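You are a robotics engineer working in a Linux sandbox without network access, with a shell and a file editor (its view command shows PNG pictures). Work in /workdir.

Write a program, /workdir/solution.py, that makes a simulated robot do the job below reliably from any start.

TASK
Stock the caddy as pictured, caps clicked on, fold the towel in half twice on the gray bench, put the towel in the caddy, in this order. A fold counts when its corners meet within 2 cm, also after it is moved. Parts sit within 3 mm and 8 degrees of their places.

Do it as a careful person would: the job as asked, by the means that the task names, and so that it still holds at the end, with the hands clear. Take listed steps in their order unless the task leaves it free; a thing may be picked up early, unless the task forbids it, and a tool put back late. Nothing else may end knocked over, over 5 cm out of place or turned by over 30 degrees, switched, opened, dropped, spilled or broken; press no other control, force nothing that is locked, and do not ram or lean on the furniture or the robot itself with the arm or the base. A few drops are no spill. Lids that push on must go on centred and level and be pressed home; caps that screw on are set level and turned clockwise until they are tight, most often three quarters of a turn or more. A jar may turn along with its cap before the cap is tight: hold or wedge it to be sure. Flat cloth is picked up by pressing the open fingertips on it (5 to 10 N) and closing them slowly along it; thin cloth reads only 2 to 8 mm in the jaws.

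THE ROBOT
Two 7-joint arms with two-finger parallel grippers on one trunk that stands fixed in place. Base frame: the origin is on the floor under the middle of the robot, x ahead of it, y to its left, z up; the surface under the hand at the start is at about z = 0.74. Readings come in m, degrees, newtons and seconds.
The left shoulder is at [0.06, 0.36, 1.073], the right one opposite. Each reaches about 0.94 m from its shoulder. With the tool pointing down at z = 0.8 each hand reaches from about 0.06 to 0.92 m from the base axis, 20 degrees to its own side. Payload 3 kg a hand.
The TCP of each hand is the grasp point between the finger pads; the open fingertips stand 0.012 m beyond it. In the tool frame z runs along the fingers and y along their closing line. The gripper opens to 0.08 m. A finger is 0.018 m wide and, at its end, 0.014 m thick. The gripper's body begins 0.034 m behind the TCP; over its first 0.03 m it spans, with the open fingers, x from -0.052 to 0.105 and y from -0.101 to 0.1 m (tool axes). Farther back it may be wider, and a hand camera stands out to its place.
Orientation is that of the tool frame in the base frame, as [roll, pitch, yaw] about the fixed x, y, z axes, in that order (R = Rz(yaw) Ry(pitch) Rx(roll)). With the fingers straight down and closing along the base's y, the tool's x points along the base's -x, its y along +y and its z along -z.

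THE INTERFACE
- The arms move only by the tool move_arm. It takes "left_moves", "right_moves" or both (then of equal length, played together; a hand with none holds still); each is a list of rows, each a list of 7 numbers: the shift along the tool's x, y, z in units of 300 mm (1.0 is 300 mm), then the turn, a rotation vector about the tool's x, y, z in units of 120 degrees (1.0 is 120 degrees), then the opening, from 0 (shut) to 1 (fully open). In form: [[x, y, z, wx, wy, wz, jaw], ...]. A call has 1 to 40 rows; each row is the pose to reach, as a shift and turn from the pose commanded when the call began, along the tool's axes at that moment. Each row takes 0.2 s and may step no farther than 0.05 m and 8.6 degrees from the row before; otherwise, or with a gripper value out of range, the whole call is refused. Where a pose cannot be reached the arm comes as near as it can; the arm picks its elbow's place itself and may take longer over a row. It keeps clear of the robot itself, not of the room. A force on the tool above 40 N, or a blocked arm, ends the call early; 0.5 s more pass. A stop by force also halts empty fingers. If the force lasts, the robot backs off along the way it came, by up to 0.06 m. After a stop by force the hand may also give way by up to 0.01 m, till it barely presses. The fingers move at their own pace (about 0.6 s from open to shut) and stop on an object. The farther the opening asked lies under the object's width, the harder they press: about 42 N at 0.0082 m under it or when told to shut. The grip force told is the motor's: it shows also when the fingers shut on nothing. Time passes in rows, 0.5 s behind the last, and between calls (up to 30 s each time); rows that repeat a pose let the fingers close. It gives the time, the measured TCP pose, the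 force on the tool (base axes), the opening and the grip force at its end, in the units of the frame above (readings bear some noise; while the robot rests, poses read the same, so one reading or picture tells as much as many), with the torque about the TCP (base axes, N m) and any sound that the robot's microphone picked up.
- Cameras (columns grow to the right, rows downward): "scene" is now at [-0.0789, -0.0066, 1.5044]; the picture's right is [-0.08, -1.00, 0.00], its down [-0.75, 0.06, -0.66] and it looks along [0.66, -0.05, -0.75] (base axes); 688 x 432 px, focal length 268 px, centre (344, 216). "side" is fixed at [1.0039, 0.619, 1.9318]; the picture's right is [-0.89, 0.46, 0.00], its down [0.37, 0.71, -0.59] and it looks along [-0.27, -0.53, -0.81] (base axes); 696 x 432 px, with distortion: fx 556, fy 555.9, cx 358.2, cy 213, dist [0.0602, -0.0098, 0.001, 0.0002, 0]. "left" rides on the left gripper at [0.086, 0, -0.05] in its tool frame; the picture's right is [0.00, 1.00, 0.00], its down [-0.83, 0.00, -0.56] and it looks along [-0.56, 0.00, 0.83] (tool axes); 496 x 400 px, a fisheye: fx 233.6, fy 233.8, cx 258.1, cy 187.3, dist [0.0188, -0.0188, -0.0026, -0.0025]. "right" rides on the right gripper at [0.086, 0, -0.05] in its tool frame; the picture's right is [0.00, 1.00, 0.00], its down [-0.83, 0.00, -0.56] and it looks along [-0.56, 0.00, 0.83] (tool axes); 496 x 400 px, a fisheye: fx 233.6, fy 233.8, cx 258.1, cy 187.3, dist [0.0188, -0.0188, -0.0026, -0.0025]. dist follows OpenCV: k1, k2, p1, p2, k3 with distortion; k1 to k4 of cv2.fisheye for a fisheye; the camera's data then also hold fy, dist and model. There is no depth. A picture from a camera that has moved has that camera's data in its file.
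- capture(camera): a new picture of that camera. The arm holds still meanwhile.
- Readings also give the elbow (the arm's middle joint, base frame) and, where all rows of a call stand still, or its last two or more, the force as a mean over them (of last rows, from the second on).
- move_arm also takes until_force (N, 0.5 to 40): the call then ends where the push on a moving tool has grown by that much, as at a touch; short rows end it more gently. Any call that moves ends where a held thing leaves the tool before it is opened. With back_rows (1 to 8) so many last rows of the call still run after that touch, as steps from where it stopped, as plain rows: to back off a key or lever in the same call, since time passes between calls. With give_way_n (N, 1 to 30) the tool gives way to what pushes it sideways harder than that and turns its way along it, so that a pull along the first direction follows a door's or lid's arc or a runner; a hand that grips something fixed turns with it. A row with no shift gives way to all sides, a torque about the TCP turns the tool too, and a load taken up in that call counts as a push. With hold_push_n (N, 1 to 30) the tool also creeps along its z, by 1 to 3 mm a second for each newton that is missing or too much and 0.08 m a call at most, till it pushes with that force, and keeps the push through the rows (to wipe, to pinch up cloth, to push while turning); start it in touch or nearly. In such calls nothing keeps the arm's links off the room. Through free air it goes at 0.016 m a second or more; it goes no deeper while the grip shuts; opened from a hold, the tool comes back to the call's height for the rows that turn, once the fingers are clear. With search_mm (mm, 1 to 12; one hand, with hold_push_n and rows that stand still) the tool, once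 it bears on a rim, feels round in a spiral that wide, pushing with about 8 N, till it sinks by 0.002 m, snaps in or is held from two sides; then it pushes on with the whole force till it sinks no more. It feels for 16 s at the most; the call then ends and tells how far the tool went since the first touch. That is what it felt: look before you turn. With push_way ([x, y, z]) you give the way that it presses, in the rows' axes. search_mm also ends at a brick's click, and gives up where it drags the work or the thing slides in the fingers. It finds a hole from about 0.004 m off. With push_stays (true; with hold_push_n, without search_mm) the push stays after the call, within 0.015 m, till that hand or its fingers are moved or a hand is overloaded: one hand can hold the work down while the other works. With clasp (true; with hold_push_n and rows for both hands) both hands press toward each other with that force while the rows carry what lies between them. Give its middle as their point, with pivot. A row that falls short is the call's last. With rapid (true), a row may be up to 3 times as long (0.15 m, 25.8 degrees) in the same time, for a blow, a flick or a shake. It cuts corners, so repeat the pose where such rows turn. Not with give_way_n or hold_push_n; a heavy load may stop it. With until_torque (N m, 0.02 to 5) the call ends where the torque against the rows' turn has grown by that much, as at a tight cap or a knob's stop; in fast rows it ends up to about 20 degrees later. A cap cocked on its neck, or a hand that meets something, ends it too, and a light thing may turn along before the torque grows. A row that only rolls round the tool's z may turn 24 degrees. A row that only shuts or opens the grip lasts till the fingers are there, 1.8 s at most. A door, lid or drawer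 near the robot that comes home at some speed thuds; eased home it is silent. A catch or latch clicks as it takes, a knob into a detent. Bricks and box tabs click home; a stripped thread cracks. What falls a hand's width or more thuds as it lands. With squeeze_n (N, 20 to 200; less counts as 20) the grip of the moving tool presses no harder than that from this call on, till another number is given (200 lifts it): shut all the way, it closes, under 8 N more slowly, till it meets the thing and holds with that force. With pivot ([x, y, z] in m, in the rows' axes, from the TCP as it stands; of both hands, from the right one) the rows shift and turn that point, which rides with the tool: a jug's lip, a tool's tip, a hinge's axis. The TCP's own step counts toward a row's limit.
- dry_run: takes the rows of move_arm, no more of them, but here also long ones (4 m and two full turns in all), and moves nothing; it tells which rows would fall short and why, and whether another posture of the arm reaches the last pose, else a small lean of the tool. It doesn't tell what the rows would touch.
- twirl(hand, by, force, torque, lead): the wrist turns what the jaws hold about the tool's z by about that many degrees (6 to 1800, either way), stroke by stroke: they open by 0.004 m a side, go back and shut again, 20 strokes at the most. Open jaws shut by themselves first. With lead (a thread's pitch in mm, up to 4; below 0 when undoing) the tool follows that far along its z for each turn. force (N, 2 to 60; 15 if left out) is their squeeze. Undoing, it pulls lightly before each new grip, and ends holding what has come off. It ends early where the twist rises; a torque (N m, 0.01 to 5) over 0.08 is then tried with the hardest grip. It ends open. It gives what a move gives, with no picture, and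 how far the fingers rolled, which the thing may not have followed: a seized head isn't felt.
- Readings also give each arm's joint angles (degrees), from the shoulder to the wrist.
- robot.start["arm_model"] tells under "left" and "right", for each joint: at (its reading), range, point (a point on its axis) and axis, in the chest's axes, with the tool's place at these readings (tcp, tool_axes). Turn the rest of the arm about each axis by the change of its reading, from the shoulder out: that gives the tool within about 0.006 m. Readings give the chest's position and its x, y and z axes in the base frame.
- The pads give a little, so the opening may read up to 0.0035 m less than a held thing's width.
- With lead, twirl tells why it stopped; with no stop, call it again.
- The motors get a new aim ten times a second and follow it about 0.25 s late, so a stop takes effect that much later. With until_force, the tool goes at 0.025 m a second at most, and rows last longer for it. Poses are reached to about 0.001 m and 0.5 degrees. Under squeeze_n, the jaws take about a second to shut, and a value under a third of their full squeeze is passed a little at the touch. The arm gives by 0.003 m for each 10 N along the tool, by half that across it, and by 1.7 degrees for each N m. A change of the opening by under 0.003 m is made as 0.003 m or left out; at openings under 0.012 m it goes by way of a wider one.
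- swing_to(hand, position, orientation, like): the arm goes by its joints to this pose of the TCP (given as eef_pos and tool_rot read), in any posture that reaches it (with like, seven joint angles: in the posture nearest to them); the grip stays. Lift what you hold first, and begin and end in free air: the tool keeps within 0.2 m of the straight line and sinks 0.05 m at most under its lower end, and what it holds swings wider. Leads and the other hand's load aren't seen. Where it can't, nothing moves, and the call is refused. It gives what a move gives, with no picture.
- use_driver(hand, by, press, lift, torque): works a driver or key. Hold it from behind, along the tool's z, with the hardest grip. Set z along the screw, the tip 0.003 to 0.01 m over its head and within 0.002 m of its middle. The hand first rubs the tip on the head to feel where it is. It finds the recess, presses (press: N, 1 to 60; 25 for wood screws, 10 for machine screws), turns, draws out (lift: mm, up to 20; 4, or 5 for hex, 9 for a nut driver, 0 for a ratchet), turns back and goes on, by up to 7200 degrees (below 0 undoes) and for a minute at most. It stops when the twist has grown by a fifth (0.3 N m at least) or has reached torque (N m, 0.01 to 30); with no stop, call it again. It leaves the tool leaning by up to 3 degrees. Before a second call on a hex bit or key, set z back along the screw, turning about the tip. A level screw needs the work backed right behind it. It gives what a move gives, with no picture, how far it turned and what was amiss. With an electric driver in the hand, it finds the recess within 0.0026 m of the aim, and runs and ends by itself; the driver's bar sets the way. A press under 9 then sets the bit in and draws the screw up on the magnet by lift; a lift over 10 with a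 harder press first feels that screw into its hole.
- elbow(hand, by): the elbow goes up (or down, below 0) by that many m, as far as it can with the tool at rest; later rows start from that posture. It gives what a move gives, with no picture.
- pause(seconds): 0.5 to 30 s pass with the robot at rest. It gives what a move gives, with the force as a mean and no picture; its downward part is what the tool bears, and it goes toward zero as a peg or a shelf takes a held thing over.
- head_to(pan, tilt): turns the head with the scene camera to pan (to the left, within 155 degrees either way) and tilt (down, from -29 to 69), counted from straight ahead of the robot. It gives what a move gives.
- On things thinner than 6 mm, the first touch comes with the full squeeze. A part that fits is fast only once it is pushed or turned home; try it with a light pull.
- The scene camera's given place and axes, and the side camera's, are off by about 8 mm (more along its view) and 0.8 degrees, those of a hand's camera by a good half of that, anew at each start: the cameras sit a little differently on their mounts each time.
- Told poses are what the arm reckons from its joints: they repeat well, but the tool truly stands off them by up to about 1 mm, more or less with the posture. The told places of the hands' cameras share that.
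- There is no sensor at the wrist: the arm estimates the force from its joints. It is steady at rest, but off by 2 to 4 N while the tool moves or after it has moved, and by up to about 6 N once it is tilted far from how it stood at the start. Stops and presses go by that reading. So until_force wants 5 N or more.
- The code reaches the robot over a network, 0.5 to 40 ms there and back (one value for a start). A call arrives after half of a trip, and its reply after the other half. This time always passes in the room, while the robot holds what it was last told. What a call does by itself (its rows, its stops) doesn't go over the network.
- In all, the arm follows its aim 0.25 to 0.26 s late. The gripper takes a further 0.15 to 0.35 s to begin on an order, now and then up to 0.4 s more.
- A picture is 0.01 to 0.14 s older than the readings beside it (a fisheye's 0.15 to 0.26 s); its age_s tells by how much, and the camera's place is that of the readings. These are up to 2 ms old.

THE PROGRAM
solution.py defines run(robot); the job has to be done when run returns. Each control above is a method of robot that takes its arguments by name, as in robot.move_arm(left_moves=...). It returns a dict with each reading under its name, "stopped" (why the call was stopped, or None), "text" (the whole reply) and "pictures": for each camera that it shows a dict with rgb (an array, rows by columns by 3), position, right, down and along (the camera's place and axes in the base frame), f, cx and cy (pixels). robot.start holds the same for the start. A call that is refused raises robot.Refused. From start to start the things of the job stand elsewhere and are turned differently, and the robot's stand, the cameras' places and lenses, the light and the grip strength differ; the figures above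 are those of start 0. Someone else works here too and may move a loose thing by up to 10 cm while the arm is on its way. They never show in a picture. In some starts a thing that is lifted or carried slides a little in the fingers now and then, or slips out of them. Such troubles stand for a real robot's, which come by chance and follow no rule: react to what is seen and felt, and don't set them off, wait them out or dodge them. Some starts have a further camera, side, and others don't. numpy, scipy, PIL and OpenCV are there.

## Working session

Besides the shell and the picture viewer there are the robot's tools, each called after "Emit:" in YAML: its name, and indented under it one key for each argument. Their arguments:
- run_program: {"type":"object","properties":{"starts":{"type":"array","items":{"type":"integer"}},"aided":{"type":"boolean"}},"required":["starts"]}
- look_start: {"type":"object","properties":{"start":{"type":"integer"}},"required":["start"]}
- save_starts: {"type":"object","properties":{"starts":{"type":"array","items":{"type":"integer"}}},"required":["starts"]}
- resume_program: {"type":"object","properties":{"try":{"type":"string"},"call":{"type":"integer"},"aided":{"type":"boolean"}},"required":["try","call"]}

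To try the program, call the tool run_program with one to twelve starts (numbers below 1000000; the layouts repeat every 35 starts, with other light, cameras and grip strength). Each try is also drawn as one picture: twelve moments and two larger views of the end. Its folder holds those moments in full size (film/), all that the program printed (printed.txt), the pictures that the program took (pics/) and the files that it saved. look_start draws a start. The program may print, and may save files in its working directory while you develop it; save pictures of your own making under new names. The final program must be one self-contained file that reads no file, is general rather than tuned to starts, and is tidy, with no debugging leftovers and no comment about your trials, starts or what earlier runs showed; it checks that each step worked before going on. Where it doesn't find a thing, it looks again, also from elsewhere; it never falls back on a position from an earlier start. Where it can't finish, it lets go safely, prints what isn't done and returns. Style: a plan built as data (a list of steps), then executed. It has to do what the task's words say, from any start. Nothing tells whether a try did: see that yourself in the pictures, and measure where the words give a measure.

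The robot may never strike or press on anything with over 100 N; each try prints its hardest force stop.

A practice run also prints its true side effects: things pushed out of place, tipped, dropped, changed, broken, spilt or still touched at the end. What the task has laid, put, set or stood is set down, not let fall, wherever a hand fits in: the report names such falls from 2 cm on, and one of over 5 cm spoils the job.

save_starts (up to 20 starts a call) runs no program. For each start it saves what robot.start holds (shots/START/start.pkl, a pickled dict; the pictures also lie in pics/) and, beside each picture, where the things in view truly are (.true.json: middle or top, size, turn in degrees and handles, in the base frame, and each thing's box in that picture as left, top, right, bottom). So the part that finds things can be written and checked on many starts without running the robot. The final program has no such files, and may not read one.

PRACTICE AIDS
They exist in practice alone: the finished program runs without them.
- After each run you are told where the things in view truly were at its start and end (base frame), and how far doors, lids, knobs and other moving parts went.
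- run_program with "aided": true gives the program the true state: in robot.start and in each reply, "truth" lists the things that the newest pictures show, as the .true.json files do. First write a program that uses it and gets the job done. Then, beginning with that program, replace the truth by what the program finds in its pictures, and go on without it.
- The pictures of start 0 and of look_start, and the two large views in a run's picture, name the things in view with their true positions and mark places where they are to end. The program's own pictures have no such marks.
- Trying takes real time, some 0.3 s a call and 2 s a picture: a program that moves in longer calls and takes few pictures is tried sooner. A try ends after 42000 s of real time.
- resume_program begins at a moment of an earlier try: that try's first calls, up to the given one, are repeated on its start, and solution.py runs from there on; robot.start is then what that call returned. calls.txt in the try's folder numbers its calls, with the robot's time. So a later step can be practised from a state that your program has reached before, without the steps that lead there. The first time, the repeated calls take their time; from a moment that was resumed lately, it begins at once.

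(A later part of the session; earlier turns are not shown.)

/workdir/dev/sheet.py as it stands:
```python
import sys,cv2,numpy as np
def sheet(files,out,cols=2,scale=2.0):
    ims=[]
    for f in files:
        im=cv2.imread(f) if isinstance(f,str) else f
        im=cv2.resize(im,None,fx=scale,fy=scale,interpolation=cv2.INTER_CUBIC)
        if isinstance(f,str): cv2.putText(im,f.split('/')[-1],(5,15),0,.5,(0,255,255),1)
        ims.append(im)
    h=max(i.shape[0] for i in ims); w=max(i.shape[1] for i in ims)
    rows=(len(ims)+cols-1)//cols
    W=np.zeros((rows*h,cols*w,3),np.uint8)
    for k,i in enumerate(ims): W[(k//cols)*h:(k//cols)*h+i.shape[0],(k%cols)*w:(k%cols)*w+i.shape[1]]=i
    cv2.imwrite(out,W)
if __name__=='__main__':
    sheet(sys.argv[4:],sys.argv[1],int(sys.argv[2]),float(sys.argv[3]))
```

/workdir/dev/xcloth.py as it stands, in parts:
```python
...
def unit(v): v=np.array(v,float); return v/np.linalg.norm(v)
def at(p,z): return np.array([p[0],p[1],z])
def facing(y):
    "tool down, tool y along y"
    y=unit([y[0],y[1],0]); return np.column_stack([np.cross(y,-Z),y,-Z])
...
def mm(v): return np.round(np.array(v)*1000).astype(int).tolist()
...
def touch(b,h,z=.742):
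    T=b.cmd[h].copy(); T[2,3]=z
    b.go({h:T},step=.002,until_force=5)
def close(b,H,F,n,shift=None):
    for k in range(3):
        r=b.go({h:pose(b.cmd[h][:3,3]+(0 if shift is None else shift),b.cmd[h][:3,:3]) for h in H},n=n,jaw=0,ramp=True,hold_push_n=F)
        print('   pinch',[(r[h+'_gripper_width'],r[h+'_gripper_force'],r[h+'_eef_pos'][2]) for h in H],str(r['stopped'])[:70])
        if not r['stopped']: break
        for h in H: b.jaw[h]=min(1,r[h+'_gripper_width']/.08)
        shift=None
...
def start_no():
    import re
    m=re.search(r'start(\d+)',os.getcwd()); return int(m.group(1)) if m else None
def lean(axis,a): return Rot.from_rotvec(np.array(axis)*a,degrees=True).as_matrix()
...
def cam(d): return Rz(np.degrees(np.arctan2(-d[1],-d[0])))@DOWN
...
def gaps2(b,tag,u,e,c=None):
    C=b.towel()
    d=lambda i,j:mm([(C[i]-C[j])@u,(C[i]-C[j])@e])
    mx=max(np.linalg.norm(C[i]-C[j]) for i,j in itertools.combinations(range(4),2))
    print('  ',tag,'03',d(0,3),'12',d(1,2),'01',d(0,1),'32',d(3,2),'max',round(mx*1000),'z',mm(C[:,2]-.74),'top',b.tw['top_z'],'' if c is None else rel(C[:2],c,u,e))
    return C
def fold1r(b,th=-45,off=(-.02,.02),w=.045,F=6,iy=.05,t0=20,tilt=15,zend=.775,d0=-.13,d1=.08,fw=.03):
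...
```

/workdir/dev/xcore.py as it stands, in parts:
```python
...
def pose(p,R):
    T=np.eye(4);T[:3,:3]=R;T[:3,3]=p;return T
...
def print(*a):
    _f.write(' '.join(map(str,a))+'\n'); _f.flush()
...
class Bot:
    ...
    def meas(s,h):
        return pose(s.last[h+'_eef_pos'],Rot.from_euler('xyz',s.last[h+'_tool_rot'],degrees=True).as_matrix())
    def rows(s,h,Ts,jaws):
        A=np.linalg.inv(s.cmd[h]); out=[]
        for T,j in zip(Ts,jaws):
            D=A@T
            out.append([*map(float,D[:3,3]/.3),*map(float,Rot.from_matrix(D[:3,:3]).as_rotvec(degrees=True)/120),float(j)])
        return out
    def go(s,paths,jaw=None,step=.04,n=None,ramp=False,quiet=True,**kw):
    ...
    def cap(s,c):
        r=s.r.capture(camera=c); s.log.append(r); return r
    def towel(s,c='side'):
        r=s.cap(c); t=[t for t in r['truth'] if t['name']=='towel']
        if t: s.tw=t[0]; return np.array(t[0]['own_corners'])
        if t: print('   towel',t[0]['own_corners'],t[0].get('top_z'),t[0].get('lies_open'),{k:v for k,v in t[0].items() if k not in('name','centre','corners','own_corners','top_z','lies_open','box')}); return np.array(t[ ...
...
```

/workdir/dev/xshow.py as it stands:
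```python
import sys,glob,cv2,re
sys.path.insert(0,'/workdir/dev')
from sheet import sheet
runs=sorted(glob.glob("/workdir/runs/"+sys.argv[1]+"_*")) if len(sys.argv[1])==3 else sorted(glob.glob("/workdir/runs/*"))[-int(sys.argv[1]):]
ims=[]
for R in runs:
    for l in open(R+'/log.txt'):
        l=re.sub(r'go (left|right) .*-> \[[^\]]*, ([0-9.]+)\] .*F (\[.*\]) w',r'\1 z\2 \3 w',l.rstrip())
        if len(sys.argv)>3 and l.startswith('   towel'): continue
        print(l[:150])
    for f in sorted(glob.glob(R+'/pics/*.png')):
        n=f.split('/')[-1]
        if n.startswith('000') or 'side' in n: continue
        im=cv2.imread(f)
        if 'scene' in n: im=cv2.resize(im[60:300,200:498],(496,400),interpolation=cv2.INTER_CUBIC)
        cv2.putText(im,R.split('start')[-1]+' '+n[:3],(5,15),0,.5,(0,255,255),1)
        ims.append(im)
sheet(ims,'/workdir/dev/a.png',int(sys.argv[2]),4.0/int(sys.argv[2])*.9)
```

View /workdir/dev/a.png

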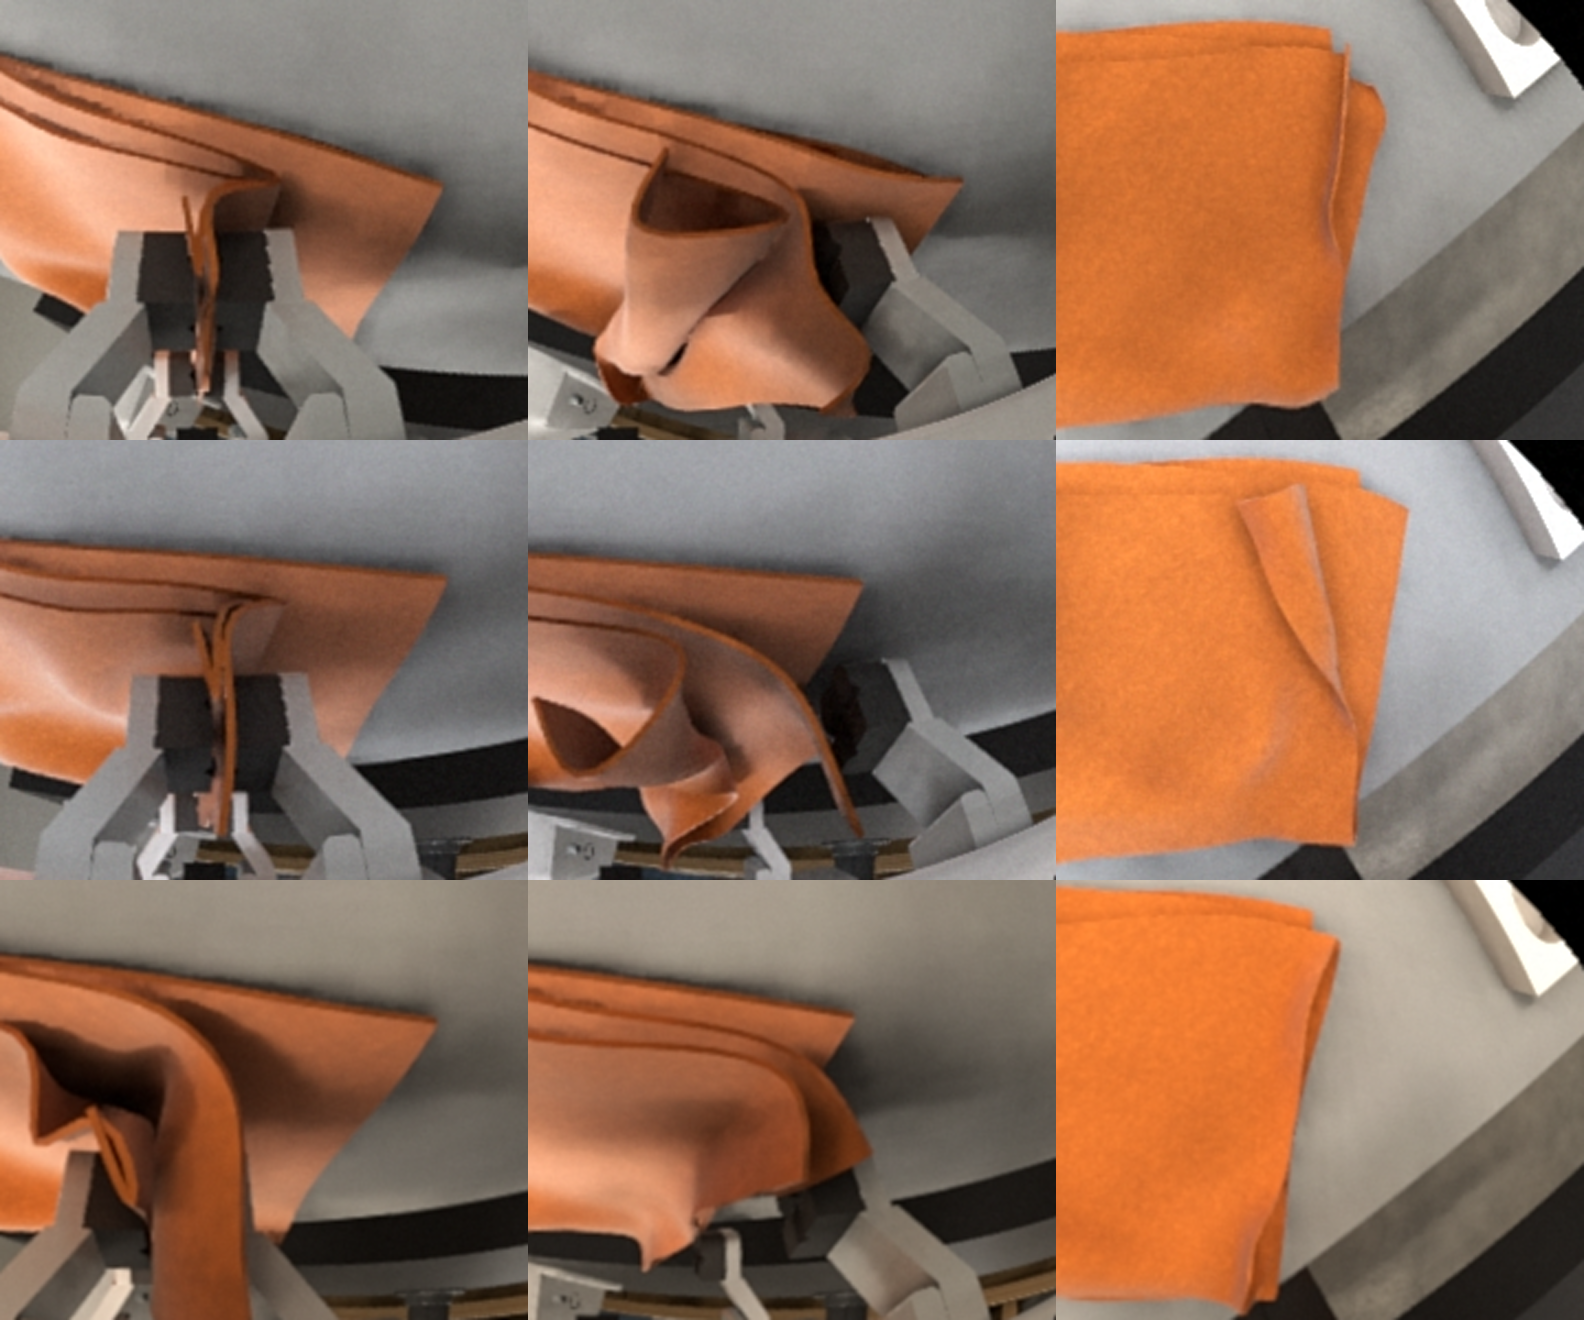

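```bash
cd /workdir; cat >> dev/xcloth.py <<'E'
def fold2z(b,C,mode='z',reach=.041,w=.056,F=10,tip=2,k=.7,tilt=15,zend=.775,short=.04,a=17,i0=.035,i1=.015,W=.163,rj=.6,fw=.02,lat=0,iron=0):
    H=('left','right')
    u=unit((C[0]+C[3]-C[1]-C[2])*[1,1,0]); e=np.cross(u,Z); c=C.mean(0)
    A=(C[0]+C[3])/2
    off={'right':-e*i0,'left':-e*(W-i1)}
    R={'right':lean(u,a)@cam(e),'left':lean(u,-a)@cam(-e)}
    ax=np.cross(Z,u); Rt={h:lean(ax,tip)@R[h] for h in H}
    P={h:A+off[h]-u*(reach-w/2) for h in H}
    b.go({'left':pose(at(P['left']-e*.12,.93),cam(-e)),'right':pose(at(P['right']+e*.06-u*.1,.93),cam(e))},jaw=w/.08)
    b.go({h:[pose(at(P[h]+(off[h]+e*W/2)*.3,.84),Rt[h]),pose(at(P[h],.775),Rt[h])] for h in H})
    for h in H: touch(b,h)
    close(b,H,F,14)
    C1=b.towel(); print('   moved',mm((C1-C)@u),mm((C1-C)@e)); b.cap('right')
    def pair(s,z,t,l=0): return {h:pose(at(c+off[h]+u*s+e*l,z),lean(ax,t)@R[h]) for h in H}
    def run(K,step=.025): b.go({h:[k[h] for k in K] for h in H},step=step)
    s0=(b.cmd['right'][:3,3]-c)@u; z0=b.cmd['right'][2,3]
    if mode=='z':
        run([pair(s0-.03,.85,0),pair(.03,1.0,0),pair(.02,1.07,0),pair(.02,1.07,0)],.03); gaps2(b,'hang',u,e,c)
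        run([pair(-.20,.878,0)],.02); C1=gaps2(b,'leg1',u,e,c); b.cap('right')
        B=(C1[1]+C1[2])/2; d=1; s1=(B-c)@u-short; l=(B-c)@e+lat
        run([pair(-.20+(s1+.20)*t,zend+(.878-zend)*np.cos(t*np.pi/2)**.8,tilt*t,l*t) for t in np.linspace(0,1,11)[1:]],.02)
    else:
        B=(C1[1]+C1[2])/2; d=-1; s1=(B-c)@u+short; l=(B-c)@e+lat; L=s0-s1
        run([pair(s0-L/2*(1-np.cos(t)),z0+(zend-z0)*t/np.pi+k*L/2*np.sin(t),-tilt*t/np.pi,l*t/np.pi) for t in np.linspace(0,np.pi,17)[1:]],.02)
    gaps2(b,'held',u,e,c); b.cap('right')
    b.go({h:pose(b.cmd[h][:3,3]+u*d*fw,b.cmd[h][:3,:3]) for h in H},n=6,jaw=rj,ramp=True); gaps2(b,'open',u,e); b.cap('right')
    if iron:
        run([pair(s1+d*fw,iron,0,l),pair(s1+d*.09,iron,0,l)],.008)
    b.go({h:pose(b.cmd[h][:3,3]+u*d*.02+Z*.08,R[h]) for h in H},step=.015); C=gaps2(b,'f2',u,e)
    m=C.mean(0)-d*u*.083-e*.083
    b.go({'left':pose(at(m-e*.25+u*.1,.98),cam(-e))})
    b.go({'right':pose(at(m+e*.0,.90),cam(e))},jaw=1); b.cap('right'); C=gaps2(b,'f2',u,e)
    return C,u,e
E
cat dev/xcore.py dev/xcloth.py > solution.py; cat >> solution.py <<'E'
def run(robot):
    b=Bot(robot); s=start_no()
    p={56:dict(i0=.04),91:dict(i0=.02),126:dict(mode='c',i0=.042,tilt=25,lat=.006),161:dict(mode='c',i0=.02,tilt=10,zend=.772,fw=.0,rj=.5,iron=.767,lat=.006)}[s]
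    print('P',s,p)
    C=fold1r(b); fold2z(b,C,**p)
E
```

```text
(no output)
```

Emit:
run_program:
  starts: [56,91,126,161]
  aided: true

```text
start 56: the program ran to its end; ended at 61 s after 35 calls; force stops 0; side effects: none; picture: runs/022_start56/film.png
truly, at the start (base frame, m): polish bottle middle [0.456, 0.285, 0.795], turned -171.0 degrees; cleaner bottle middle [0.526, 0.227, 0.795], turned -155.0 degrees; red buffing block middle [0.635, 0.286, 0.752], turned 112.0 degrees; blue buffing block middle [0.41, 0.26, 0.782], turned 111.0 degrees; black bottle cap middle [0.555, 0.343, 0.76], turned 122.0 degrees; black bottle cap middle [0.38, 0.314, 0.76], turned 120.0 degrees; towel middle [0.517, -0.071, 0.741], its own corners [[0.343, 0.109, 0.741], [0.342, -0.233, 0.741], [0.683, -0.243, 0.741], [0.684, 0.1, 0.741]], 100% lying open; gray bench top [0.697, -0.07, 0.74], turned 90.0 degrees; caddy top [0.531, -0.4, 0.746], turned -90.0 degrees; care goods board middle [0.472, 0.258, 0.746], turned -81.0 degrees; caddy middle [0.502, -0.4, 0.752], turned -90.0 degrees; towel tub middle [0.767, 0.415, 0.77], turned -107.0 degrees; care kit leaflet middle [0.855, -0.105, 0.873], turned -97.0 degrees
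truly, at the end (base frame, m): polish bottle middle [0.456, 0.285, 0.795], turned -171.0 degrees; cleaner bottle middle [0.526, 0.227, 0.795], turned -155.0 degrees; red buffing block middle [0.635, 0.286, 0.752], turned 112.0 degrees; blue buffing block middle [0.41, 0.26, 0.782], turned 111.0 degrees; black bottle cap middle [0.555, 0.343, 0.76], turned 122.0 degrees; black bottle cap middle [0.38, 0.314, 0.76], turned 120.0 degrees; towel middle [0.435, -0.069, 0.752], its own corners [[0.535, -0.067, 0.744], [0.548, -0.052, 0.741], [0.551, -0.08, 0.741], [0.537, -0.057, 0.746]], 26% lying open; gray bench top [0.697, -0.07, 0.74], turned 90.0 degrees; caddy top [0.531, -0.4, 0.746], turned -90.0 degrees; care goods board middle [0.472, 0.258, 0.746], turned -81.0 degrees; caddy middle [0.502, -0.4, 0.752], turned -90.0 degrees; care kit leaflet middle [0.855, -0.105, 0.873], turned -97.0 degrees

start 91: the program ran to its end; ended at 73 s after 37 calls; force stops 0; side effects: none; picture: runs/022_start91/film.png
truly, at the start (base frame, m): polish bottle middle [0.456, 0.285, 0.795], turned -171.0 degrees; cleaner bottle middle [0.526, 0.227, 0.795], turned -155.0 degrees; red buffing block middle [0.635, 0.286, 0.752], turned 112.0 degrees; blue buffing block middle [0.41, 0.26, 0.782], turned 111.0 degrees; black bottle cap middle [0.555, 0.343, 0.76], turned 122.0 degrees; black bottle cap middle [0.38, 0.314, 0.76], turned 120.0 degrees; towel middle [0.517, -0.071, 0.741], its own corners [[0.343, 0.109, 0.741], [0.342, -0.233, 0.741], [0.683, -0.243, 0.741], [0.684, 0.1, 0.741]], 100% lying open; gray bench top [0.697, -0.07, 0.74], turned 90.0 degrees; caddy top [0.531, -0.4, 0.746], turned -90.0 degrees; care goods board middle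 [0.472, 0.258, 0.746], turned -81.0 degrees; caddy middle [0.502, -0.4, 0.752], turned -90.0 degrees; towel tub middle [0.767, 0.415, 0.77], turned -107.0 degrees; care kit leaflet middle [0.855, -0.105, 0.873], turned -97.0 degrees
truly, at the end (base frame, m): polish bottle middle [0.456, 0.285, 0.795], turned -171.0 degrees; cleaner bottle middle [0.526, 0.227, 0.795], turned -155.0 degrees; red buffing block middle [0.635, 0.286, 0.752], turned 112.0 degrees; blue buffing block middle [0.41, 0.26, 0.782], turned 111.0 degrees; black bottle cap middle [0.555, 0.343, 0.76], turned 122.0 degrees; black bottle cap middle [0.38, 0.314, 0.76], turned 120.0 degrees; towel middle [0.405, -0.029, 0.753], its own corners [[0.286, 0.0, 0.727], [0.513, -0.01, 0.741], [0.533, -0.058, 0.746], [0.492, -0.018, 0.769]], 28% lying open; gray bench top [0.697, -0.07, 0.74], turned 90.0 degrees; caddy top [0.531, -0.4, 0.746], turned -90.0 degrees; care goods board middle [0.472, 0.258, 0.746], turned -81.0 degrees; caddy middle [0.502, -0.4, 0.752], turned -90.0 degrees

start 126: the program ran to its end; ended at 60 s after 30 calls; force stops 0; side effects: none; picture: runs/022_start126/film.png
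truly, at the start (base frame, m): polish bottle middle [0.456, 0.285, 0.795], turned -171.0 degrees; cleaner bottle middle [0.526, 0.227, 0.795], turned -155.0 degrees; red buffing block middle [0.635, 0.286, 0.752], turned 112.0 degrees; blue buffing block middle [0.41, 0.26, 0.782], turned 111.0 degrees; black bottle cap middle [0.555, 0.343, 0.76], turned 122.0 degrees; black bottle cap middle [0.38, 0.314, 0.76], turned 120.0 degrees; towel middle [0.517, -0.071, 0.741], its own corners [[0.343, 0.109, 0.741], [0.342, -0.233, 0.741], [0.683, -0.243, 0.741], [0.684, 0.1, 0.741]], 100% lying open; gray bench top [0.697, -0.07, 0.74], turned 90.0 degrees; caddy top [0.531, -0.4, 0.746], turned -90.0 degrees; care goods board middle [0.472, 0.258, 0.746], turned -81.0 degrees; caddy middle [0.502, -0.4, 0.752], turned -90.0 degrees; towel tub middle [0.767, 0.415, 0.77], turned -107.0 degrees; care kit leaflet middle [0.855, -0.105, 0.873], turned -97.0 degrees
truly, at the end (base frame, m): polish bottle middle [0.456, 0.285, 0.795], turned -171.0 degrees; cleaner bottle middle [0.526, 0.227, 0.795], turned -155.0 degrees; red buffing block middle [0.635, 0.286, 0.752], turned 112.0 degrees; blue buffing block middle [0.41, 0.26, 0.782], turned 111.0 degrees; black bottle cap middle [0.555, 0.343, 0.76], turned 122.0 degrees; black bottle cap middle [0.38, 0.314, 0.76], turned 120.0 degrees; towel middle [0.425, -0.103, 0.746], its own corners [[0.418, -0.202, 0.754], [0.43, -0.211, 0.741], [0.427, -0.217, 0.742], [0.408, -0.221, 0.745]], 28% lying open; gray bench top [0.697, -0.07, 0.74], turned 90.0 degrees; caddy top [0.531, -0.4, 0.746], turned -90.0 degrees; care goods board middle [0.472, 0.258, 0.746], turned -81.0 degrees; caddy middle [0.502, -0.4, 0.752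], turned -90.0 degrees; care kit leaflet middle [0.855, -0.105, 0.873], turned -97.0 degrees

start 161: the program ran to its end; ended at 66 s after 31 calls; force stops 0; side effects: none; picture: runs/022_start161/film.png
truly, at the start (base frame, m): polish bottle middle [0.456, 0.285, 0.795], turned -171.0 degrees; cleaner bottle middle [0.526, 0.227, 0.795], turned -155.0 degrees; red buffing block middle [0.635, 0.286, 0.752], turned 112.0 degrees; blue buffing block middle [0.41, 0.26, 0.782], turned 111.0 degrees; black bottle cap middle [0.555, 0.343, 0.76], turned 122.0 degrees; black bottle cap middle [0.38, 0.314, 0.76], turned 120.0 degrees; towel middle [0.517, -0.071, 0.741], its own corners [[0.343, 0.109, 0.741], [0.342, -0.233, 0.741], [0.683, -0.243, 0.741], [0.684, 0.1, 0.741]], 100% lying open; gray bench top [0.697, -0.07, 0.74], turned 90.0 degrees; caddy top [0.531, -0.4, 0.746], turned -90.0 degrees; care goods board middle [0.472, 0.258, 0.746], turned -81.0 degrees; caddy middle [0.502, -0.4, 0.752], turned -90.0 degrees; towel tub middle [0.767, 0.415, 0.77], turned -107.0 degrees; care kit leaflet middle [0.855, -0.105, 0.873], turned -97.0 degrees
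truly, at the end (base frame, m): polish bottle middle [0.456, 0.285, 0.795], turned -171.0 degrees; cleaner bottle middle [0.526, 0.227, 0.795], turned -155.0 degrees; red buffing block middle [0.635, 0.286, 0.752], turned 112.0 degrees; blue buffing block middle [0.41, 0.26, 0.782], turned 111.0 degrees; black bottle cap middle [0.555, 0.343, 0.76], turned 122.0 degrees; black bottle cap middle [0.38, 0.314, 0.76], turned 120.0 degrees; towel middle [0.428, -0.088, 0.745], its own corners [[0.449, -0.203, 0.751], [0.445, -0.193, 0.741], [0.442, -0.198, 0.743], [0.433, -0.205, 0.744]], 28% lying open; gray bench top [0.697, -0.07, 0.74], turned 90.0 degrees; caddy top [0.531, -0.4, 0.746], turned -90.0 degrees; care goods board middle [0.472, 0.258, 0.746], turned -81.0 degrees; caddy middle [0.502, -0.4, 0.752], turned -90.0 degrees; care kit leaflet middle [0.855, -0.105, 0.873], turned -97.0 degrees
```

```bash
cd /workdir; python3 dev/xshow.py 4 6
```

```text
P 126 {'mode': 'c', 'i0': 0.042, 'tilt': 25, 'lat': 0.006}
   pinch [(0.0021, 24.2, 0.7538), (0.0021, 23.4, 0.7544)] None
   f1 03 [11, 1] 12 [5, -4] 01 [343, -2] 32 [337, -6] max 348 z [1, 1, 3, 3] top 0.757 [[176, 67], [-167, 69]]
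   pinch [(0.0032, 24.1, 0.7565), (0.0032, 24.4, 0.7565)] None
   moved [-8, 28, 26, -3] [-8, 2, 0, -17]
   held 03 [22, 5] 12 [8, -2] 01 [49, -6] 32 [35, -13] max 62 z [26, 1, 2, 50] top 0.79 [[-89, -4], [-138, 1]]
   open 03 [32, 0] 12 [6, -2] 01 [28, -13] 32 [2, -15] max 48 z [31, 1, 1, 44] top 0.784
   f2 03 [21, -6] 12 [6, -2] 01 [-2, -15] 32 [-16, -11] max 24 z [14, 1, 2, 5] top 0.776
   f2 03 [21, -6] 12 [6, -2] 01 [-2, -15] 32 [-16, -11] max 24 z [14, 1, 2, 5] top 0.776
P 161 {'mode': 'c', 'i0': 0.02, 'tilt': 10, 'zend': 0.772, 'fw': 0.0, 'rj': 0.5, 'iron': 0.767, 'lat': 0.006}
   pinch [(0.0022, 28.8, 0.7537), (0.0022, 29.5, 0.7536)] None
   f1 03 [9, 5] 12 [5, -2] 01 [343, 4] 32 [339, -4] max 348 z [1, 1, 3, 3] top 0.757 [[177, 70], [-166, 67]]
   pinch [(0.004, 8.6, 0.7562), (0.0034, 28.9, 0.7561)] None
   moved [-16, 27, 25, -8] [-4, -1, -3, -9]
   held 03 [8, 10] 12 [6, -1] 01 [39, 8] 32 [37, -3] max 61 z [17, 1, 2, 50] top 0.79 [[-101, 5], [-140, -3]]
   open 03 [25, 9] 12 [6, -1] 01 [37, -6] 32 [18, -16] max 55 z [36, 1, 2, 51] top 0.791
   f2 03 [13, 10] 12 [6, -1] 01 [-4, 10] 32 [-11, -1] max 18 z [11, 1, 3, 4] top 0.763
   f2 03 [13, 10] 12 [6, -1] 01 [-4, 10] 32 [-11, -1] max 18 z [11, 1, 3, 4] top 0.763
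P 56 {'i0': 0.04}
   pinch [(0.0021, 41.0, 0.7538), (0.0021, 41.2, 0.7537)] None
   f1 03 [9, 2] 12 [4, -5] 01 [342, 0] 32 [337, -7] max 346 z [1, 1, 3, 3] top 0.757 [[174, 68], [-168, 68]]
   pinch [(0.0095, 40.9, 0.7561), (0.0098, 40.4, 0.7555)] None
   moved [-1, 23, 21, 7] [-6, 0, -3, -13]
   hang 03 [-4, 10] 12 [1, -29] 01 [9, 33] 32 [14, -6] max 320 z [306, 1, 10, 320] top 1.073 [[27, -3], [18, -37]]
   leg1 03 [-6, 11] 12 [14, -24] 01 [-228, 34] 32 [-207, 0] max 260 z [122, 1, 1, 135] top 0.888 [[-192, 0], [36, -34]]
   held 03 [-9, 11] 12 [16, -22] 01 [-42, 3] 32 [-16, -29] max 44 z [16, 1, 1, 27] top 0.788 [[-7, -24], [35, -27]]
   open 03 [-9, 6] 12 [18, -22] 01 [-20, 1] 32 [7, -26] max 28 z [4, 1, 1, 6] top 0.789
   f2 03 [-9, 6] 12 [18, -22] 01 [-20, 1] 32 [7, -26] max 28 z [4, 1, 1, 6] top 0.79
   f2 03 [-9, 6] 12 [18, -22] 01 [-20, 1] 32 [7, -26] max 28 z [4, 1, 1, 6] top 0.79
P 91 {'i0': 0.02}
   pinch [(0.0022, 27.3, 0.7537), (0.0022, 26.8, 0.7539)] None
   f1 03 [10, -4] 12 [6, -6] 01 [343, -5] 32 [339, -7] max 349 z [1, 1, 3, 3] top 0.758 [[176, 62], [-167, 67]]
   pinch [(0.0124, 0.5, 0.7565), (0.013, 8.5, 0.757)] stopped in row 11 (left hand): the held thing left the tool; the comma
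   pinch [(0.0169, 0.4, 0.7565), (0.0112, 17.2, 0.7569)] stopped in row 6 (left hand): the held thing left the tool; the comman
   pinch [(0.0025, 26.8, 0.7564), (0.0106, 22.7, 0.7565)] None
   moved [-13, 30, 28, -3] [-7, -4, -5, -25]
   hang 03 [-45, -87] 12 [7, -63] 01 [-69, -27] 32 [-16, -2] max 346 z [169, 1, 6, 341] top 1.081 [[-23, -110], [45, -84]]
   leg1 03 [54, -191] 12 [16, -51] 01 [-190, -141] 32 [-228, 0] max 291 z [-13, 1, 4, 151] top 0.891 [[-146, -224], [44, -84]]
   held 03 [-110, -155] 12 [21, -49] 01 [-152, -166] 32 [-22, -60] max 253 z [-14, 1, 6, 48] top 0.792 [[-111, -245], [41, -79]]
   open 03 [-129, -160] 12 [21, -48] 01 [-150, -170] 32 [0, -57] max 253 z [-13, 1, 6, 29] top 0.792
   f2 03 [-130, -161] 12 [21, -48] 01 [-150, -170] 32 [0, -57] max 254 z [-13, 1, 6, 29] top 0.791
    ['left hand out of reach, approached as far as the arm can: row 7 (row 7: joint 2, 4 at its end (1 is at the shoulder); short by 0.011 m and 0.0 d
   f2 03 [-130, -161] 12 [21, -48] 01 [-150, -170] 32 [0, -57] max 254 z [-13, 1, 6, 29] top 0.791
```

View /workdir/dev/a.png

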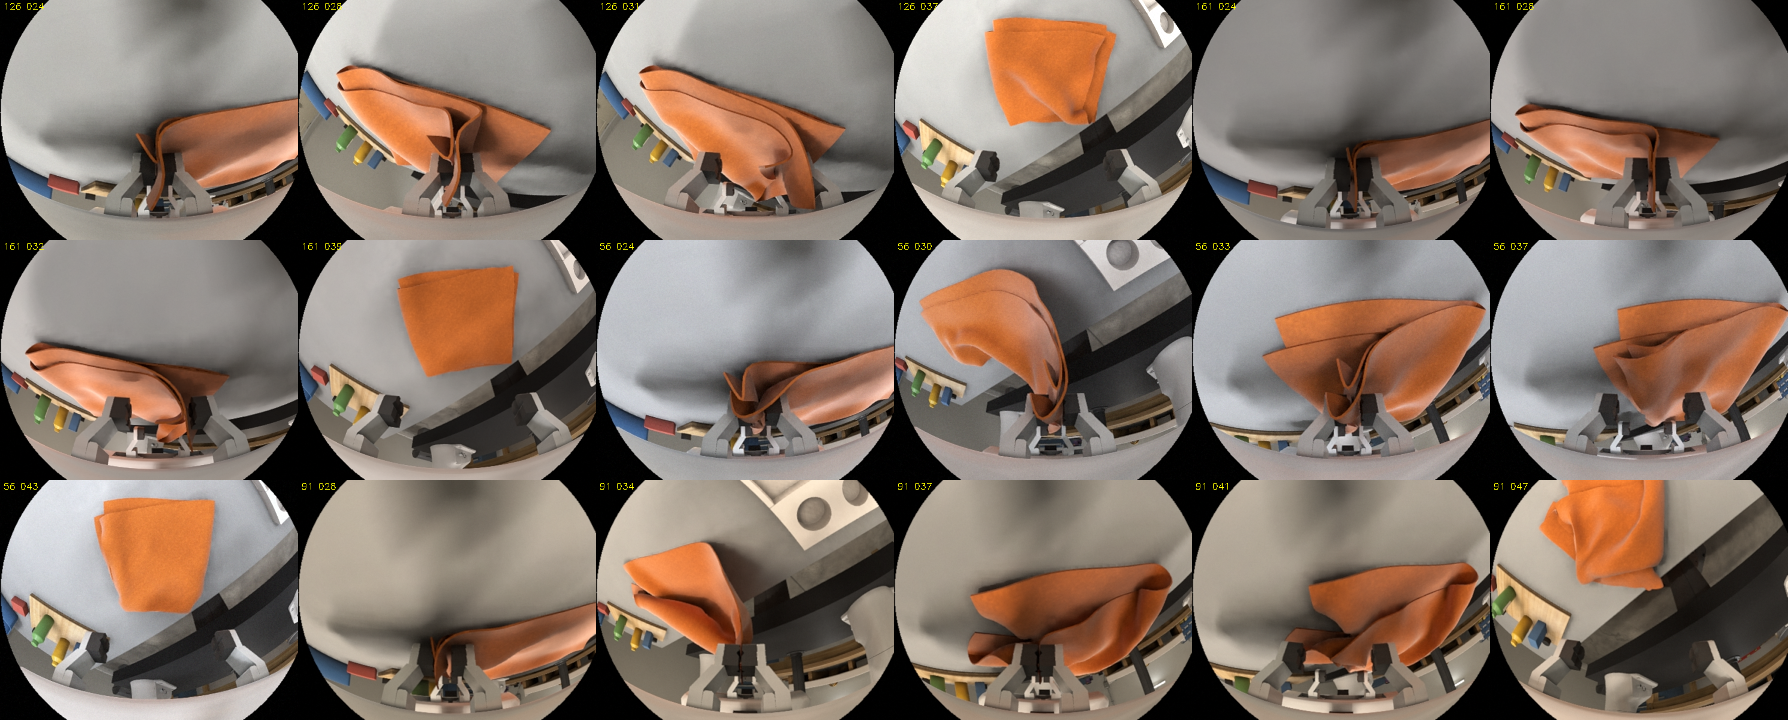

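```bash
cd /workdir; cat >> dev/xcloth.py <<'E'
def push_pinch(b,H,out,w,F,n=11,end=.003,lag=1):
    "jaws shut while the inner finger stays put"
    S={h:b.cmd[h].copy() for h in H}
    ws=list(np.linspace(w,.012,n+1)[1:])+[0]*4
    sh=[0]*lag+[(w-max(x,end))/2 for x in ws]
    r=b.r.move_arm(**{h+'_moves':b.rows(h,[pose(S[h][:3,3]-out*s,S[h][:3,:3]) for s in sh[:len(ws)]],[x/.08 for x in ws]) for h in H},hold_push_n=F); b.last=r
    for h in H: b.cmd[h]=b.meas(h); b.jaw[h]=0
    if r['stopped']:
        print('   stop',r['stopped'][:60],[r[h+'_gripper_width'] for h in H])
        r=b.go({h:pose(at(S[h][:3,3]-out*sh[-1],b.cmd[h][2,3]),S[h][:3,:3]) for h in H},n=4,jaw=0,hold_push_n=F)
    print('   ppinch',[(r[h+'_gripper_width'],r[h+'_gripper_force']) for h in H])
def fold2e(b,C,reach=.041,w=.056,F=10,tip=2,k=.7,tilt=10,zend=.772,short=.042,a=17,i0=.02,i1=.018,W=.163,rj=.5,lat=0,iron=.764,pics=True):
    H=('left','right')
    u=unit((C[0]+C[3]-C[1]-C[2])*[1,1,0]); e=np.cross(u,Z); c=C.mean(0)
    A=(C[0]+C[3])/2
    off={'right':-e*i0,'left':-e*(W-i1)}
    R={'right':lean(u,a)@cam(e),'left':lean(u,-a)@cam(-e)}
    ax=np.cross(Z,u); Rt={h:lean(ax,tip)@R[h] for h in H}
    P={h:A+off[h]-u*(reach-w/2) for h in H}
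    b.go({'left':pose(at(P['left']-e*.12,.93),cam(-e)),'right':pose(at(P['right']+e*.06-u*.1,.93),cam(e))},jaw=w/.08)
    b.go({h:[pose(at(P[h]+(off[h]+e*W/2)*.3,.84),Rt[h]),pose(at(P[h],.768),Rt[h])] for h in H})
    for h in H: touch(b,h)
    push_pinch(b,H,u,w,F)
    C1=b.towel(); print('   moved',mm((C1-C)@u),mm((C1-C)@e))
    def pair(s,z,t,l=0): return {h:pose(at(c+off[h]+u*s+e*l,z),lean(ax,t)@R[h]) for h in H}
    def run(K,step=.025): b.go({h:[k[h] for k in K] for h in H},step=step)
    s0=(b.cmd['right'][:3,3]-c)@u; z0=b.cmd['right'][2,3]
    B=(C1[1]+C1[2])/2; s1=(B-c)@u+short; l=(B-c)@e+lat; L=s0-s1
    run([pair(s0-L/2*(1-np.cos(t)),z0+(zend-z0)*t/np.pi+k*L/2*np.sin(t),-tilt*t/np.pi,l*t/np.pi) for t in np.linspace(0,np.pi,17)[1:]],.02)
    gaps2(b,'held',u,e)
    b.go({h:b.cmd[h] for h in H},n=4,jaw=rj)
    run([pair(s1,iron,0,l),pair(s1-.085,iron,0,l)],.008)
    b.go({h:pose(b.cmd[h][:3,3]+Z*.08,R[h]) for h in H},step=.015)
    C=b.towel(); m=C.mean(0)+u*.083-e*.083
    b.go({'left':pose(at(m-e*.2+u*.2,.98),cam(-e))})
    b.go({'right':pose(at(m+e*.0,.90),cam(e))},jaw=1); b.cap('right'); C=gaps2(b,'f2',u,e)
    return C,u,e
def transfer(b,C,u,e,along=.08,reach=.041,w=.056,F=10,tip=2,zc=.79,zend=.775,tilt=10,fw=.025):
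    h='right'
    bay=np.array([t for t in b.r.start['truth'] if t['name']=='caddy' and 'size' in t][0]['centre'])+[.029,0,0]
    E=C.mean(0)+u*along; E=E+e*(max(C@e)-E@e)*.5
    R=lean(np.cross(Z,e),tip)@facing(-e); P=E-e*(reach-w/2)
    b.go({h:[pose(at(P,.86),R),pose(at(P,.772),R)]},jaw=w/.08); touch(b,h)
    push_pinch(b,[h],e,w,F); gaps2(b,'grip',u,e); b.cap(h)
    p0=b.cmd[h][:3,3].copy(); p3=bay+[0,-.045,0]; Y=np.array([0,1.,0])
    p1=at([bay[0],p0[1]-abs(bay[0]-p0[0]),0],0); K=[]
    for t in np.linspace(0,1,21)[1:]:
        p=(1-t)**2*p0+2*t*(1-t)*p1+t*t*p3; d=unit(((1-t)*(p1-p0)+t*(p3-p1))*[1,1,0])
        z=np.interp(t,[0,.12,.8,1],[p0[2],zc,zc,zend]); K.append(pose(at(p,z),lean(np.cross(Z,d),tilt*min(1,t*4))@facing(-d)))
    b.go({h:K},step=.015); gaps2(b,'in',np.array([1.,0,0]),-Y); b.cap(h)
    b.go({h:pose(b.cmd[h][:3,3]-Y*fw,b.cmd[h][:3,:3])},n=6,jaw=.5,ramp=True)
    b.go({h:[pose(b.cmd[h][:3,3]+Z*.06,facing(Y)),pose(at(bay,.92),facing(Y))]},step=.015); b.go({h:b.cmd[h]},jaw=1); b.cap(h); gaps2(b,'END',np.array([1.,0,0]),-Y,bay)
E
cat dev/xcore.py dev/xcloth.py > solution.py; cat >> solution.py <<'E'
def run(robot):
    b=Bot(robot); s=start_no()
    p,q={56:(dict(iron=.764),{}),91:(dict(iron=.761),dict(along=.06)),126:(dict(iron=.764,i0=.03),{}),161:(dict(iron=.761,i0=.03),dict(along=.06)),196:(dict(iron=.759,i0=.02),{})}[s]
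    print('P',s,p,q)
    C=fold1r(b); C,u,e=fold2e(b,C,**p); transfer(b,C,u,e,**q)
E
python3 -c "
import pickle;d=pickle.load(open('/workdir/shots/21/start.pkl','rb'));print('truth' in d)
import json,glob
for o in json.load(open(glob.glob('/workdir/shots/21/pics/*scene*.true.json')[0]))['things']: print(o)"
```

```text
False
{'name': 'polish bottle', 'centre': [0.456, 0.285, 0.795], 'size': [0.036, 0.036, 0.087], 'yaw': -171.0, 'tilt': 0, 'foot_top_z': [0.752, 0.839], 'box': [248, 212, 263, 229]}
{'name': 'cleaner bottle', 'centre': [0.526, 0.227, 0.795], 'size': [0.036, 0.036, 0.087], 'yaw': -155.0, 'tilt': 0, 'foot_top_z': [0.752, 0.839], 'box': [269, 195, 283, 217]}
{'name': 'red buffing block', 'centre': [0.635, 0.286, 0.752], 'size': [0.04, 0.025, 0.06], 'yaw': 112.0, 'tilt': 90, 'foot_top_z': [0.74, 0.765], 'box': [259, 183, 274, 200]}
{'name': 'blue buffing block', 'centre': [0.41, 0.26, 0.782], 'size': [0.04, 0.025, 0.06], 'yaw': 111.0, 'tilt': 0, 'foot_top_z': [0.752, 0.812], 'box': [253, 225, 270, 244]}
{'name': 'black bottle cap', 'centre': [0.555, 0.343, 0.76], 'size': [0.026, 0.026, 0.016], 'yaw': 122.0, 'tilt': 0, 'foot_top_z': [0.752, 0.768], 'box': [243, 202, 251, 210]}
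{'name': 'black bottle cap', 'centre': [0.38, 0.314, 0.76], 'size': [0.026, 0.026, 0.016], 'yaw': 120.0, 'tilt': 0, 'foot_top_z': [0.752, 0.768], 'box': [240, 242, 250, 251]}
{'name': 'towel', 'centre': [0.517, -0.071, 0.741], 'corners': [[0.343, 0.109, 0.741], [0.342, -0.233, 0.741], [0.683, -0.243, 0.741], [0.684, 0.1, 0.741]], 'top_z': 0.742, 'own_corners': [[0.343, 0.109, 0.741], [0.342, -0.233, 0.741], [0.683, -0.243, 0.741], [0.684, 0.1, 0.741]], 'lies_open': 1.0, 'box': [308, 182, 412, 259]}
{'name': 'gray bench', 'top': [0.697, -0.07, 0.74], 'size': [1.2, 0.79], 'yaw': 90.0}
{'name': 'caddy', 'top': [0.531, -0.4, 0.746], 'size': [0.224, 0.236], 'yaw': -90.0}
{'name': 'care goods board', 'centre': [0.472, 0.258, 0.746], 'size': [0.16, 0.24, 0.012], 'yaw': -81.0, 'tilt': 0, 'foot_top_z': [0.74, 0.752], 'box': [242, 198, 293, 260]}
{'name': 'caddy', 'centre': [0.502, -0.4, 0.752], 'size': [0.24, 0.31, 0.024], 'yaw': -90.0, 'tilt': 0, 'foot_top_z': [0.74, 0.764], 'box': [409, 182, 502, 255]}
{'name': 'towel tub', 'centre': [0.767, 0.415, 0.77], 'size': [0.14, 0.22, 0.06], 'yaw': -107.0, 'tilt': 0, 'foot_top_z': [0.74, 0.8], 'box': [209, 143, 267, 191]}
{'name': 'care kit leaflet', 'centre': [0.855, -0.105, 0.873], 'size': [0.42, 0.193, 0.265], 'yaw': -97.0, 'tilt': 0, 'foot_top_z': [0.74, 1.005], 'box': [313, 89, 419, 174]}
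```

```bash
cd /workdir; sed -i "s/t\['name'\]=='caddy' and 'size' in t/t['name']=='caddy' and 'centre' in t/" dev/xcloth.py solution.py
```

```text
(no output)
```

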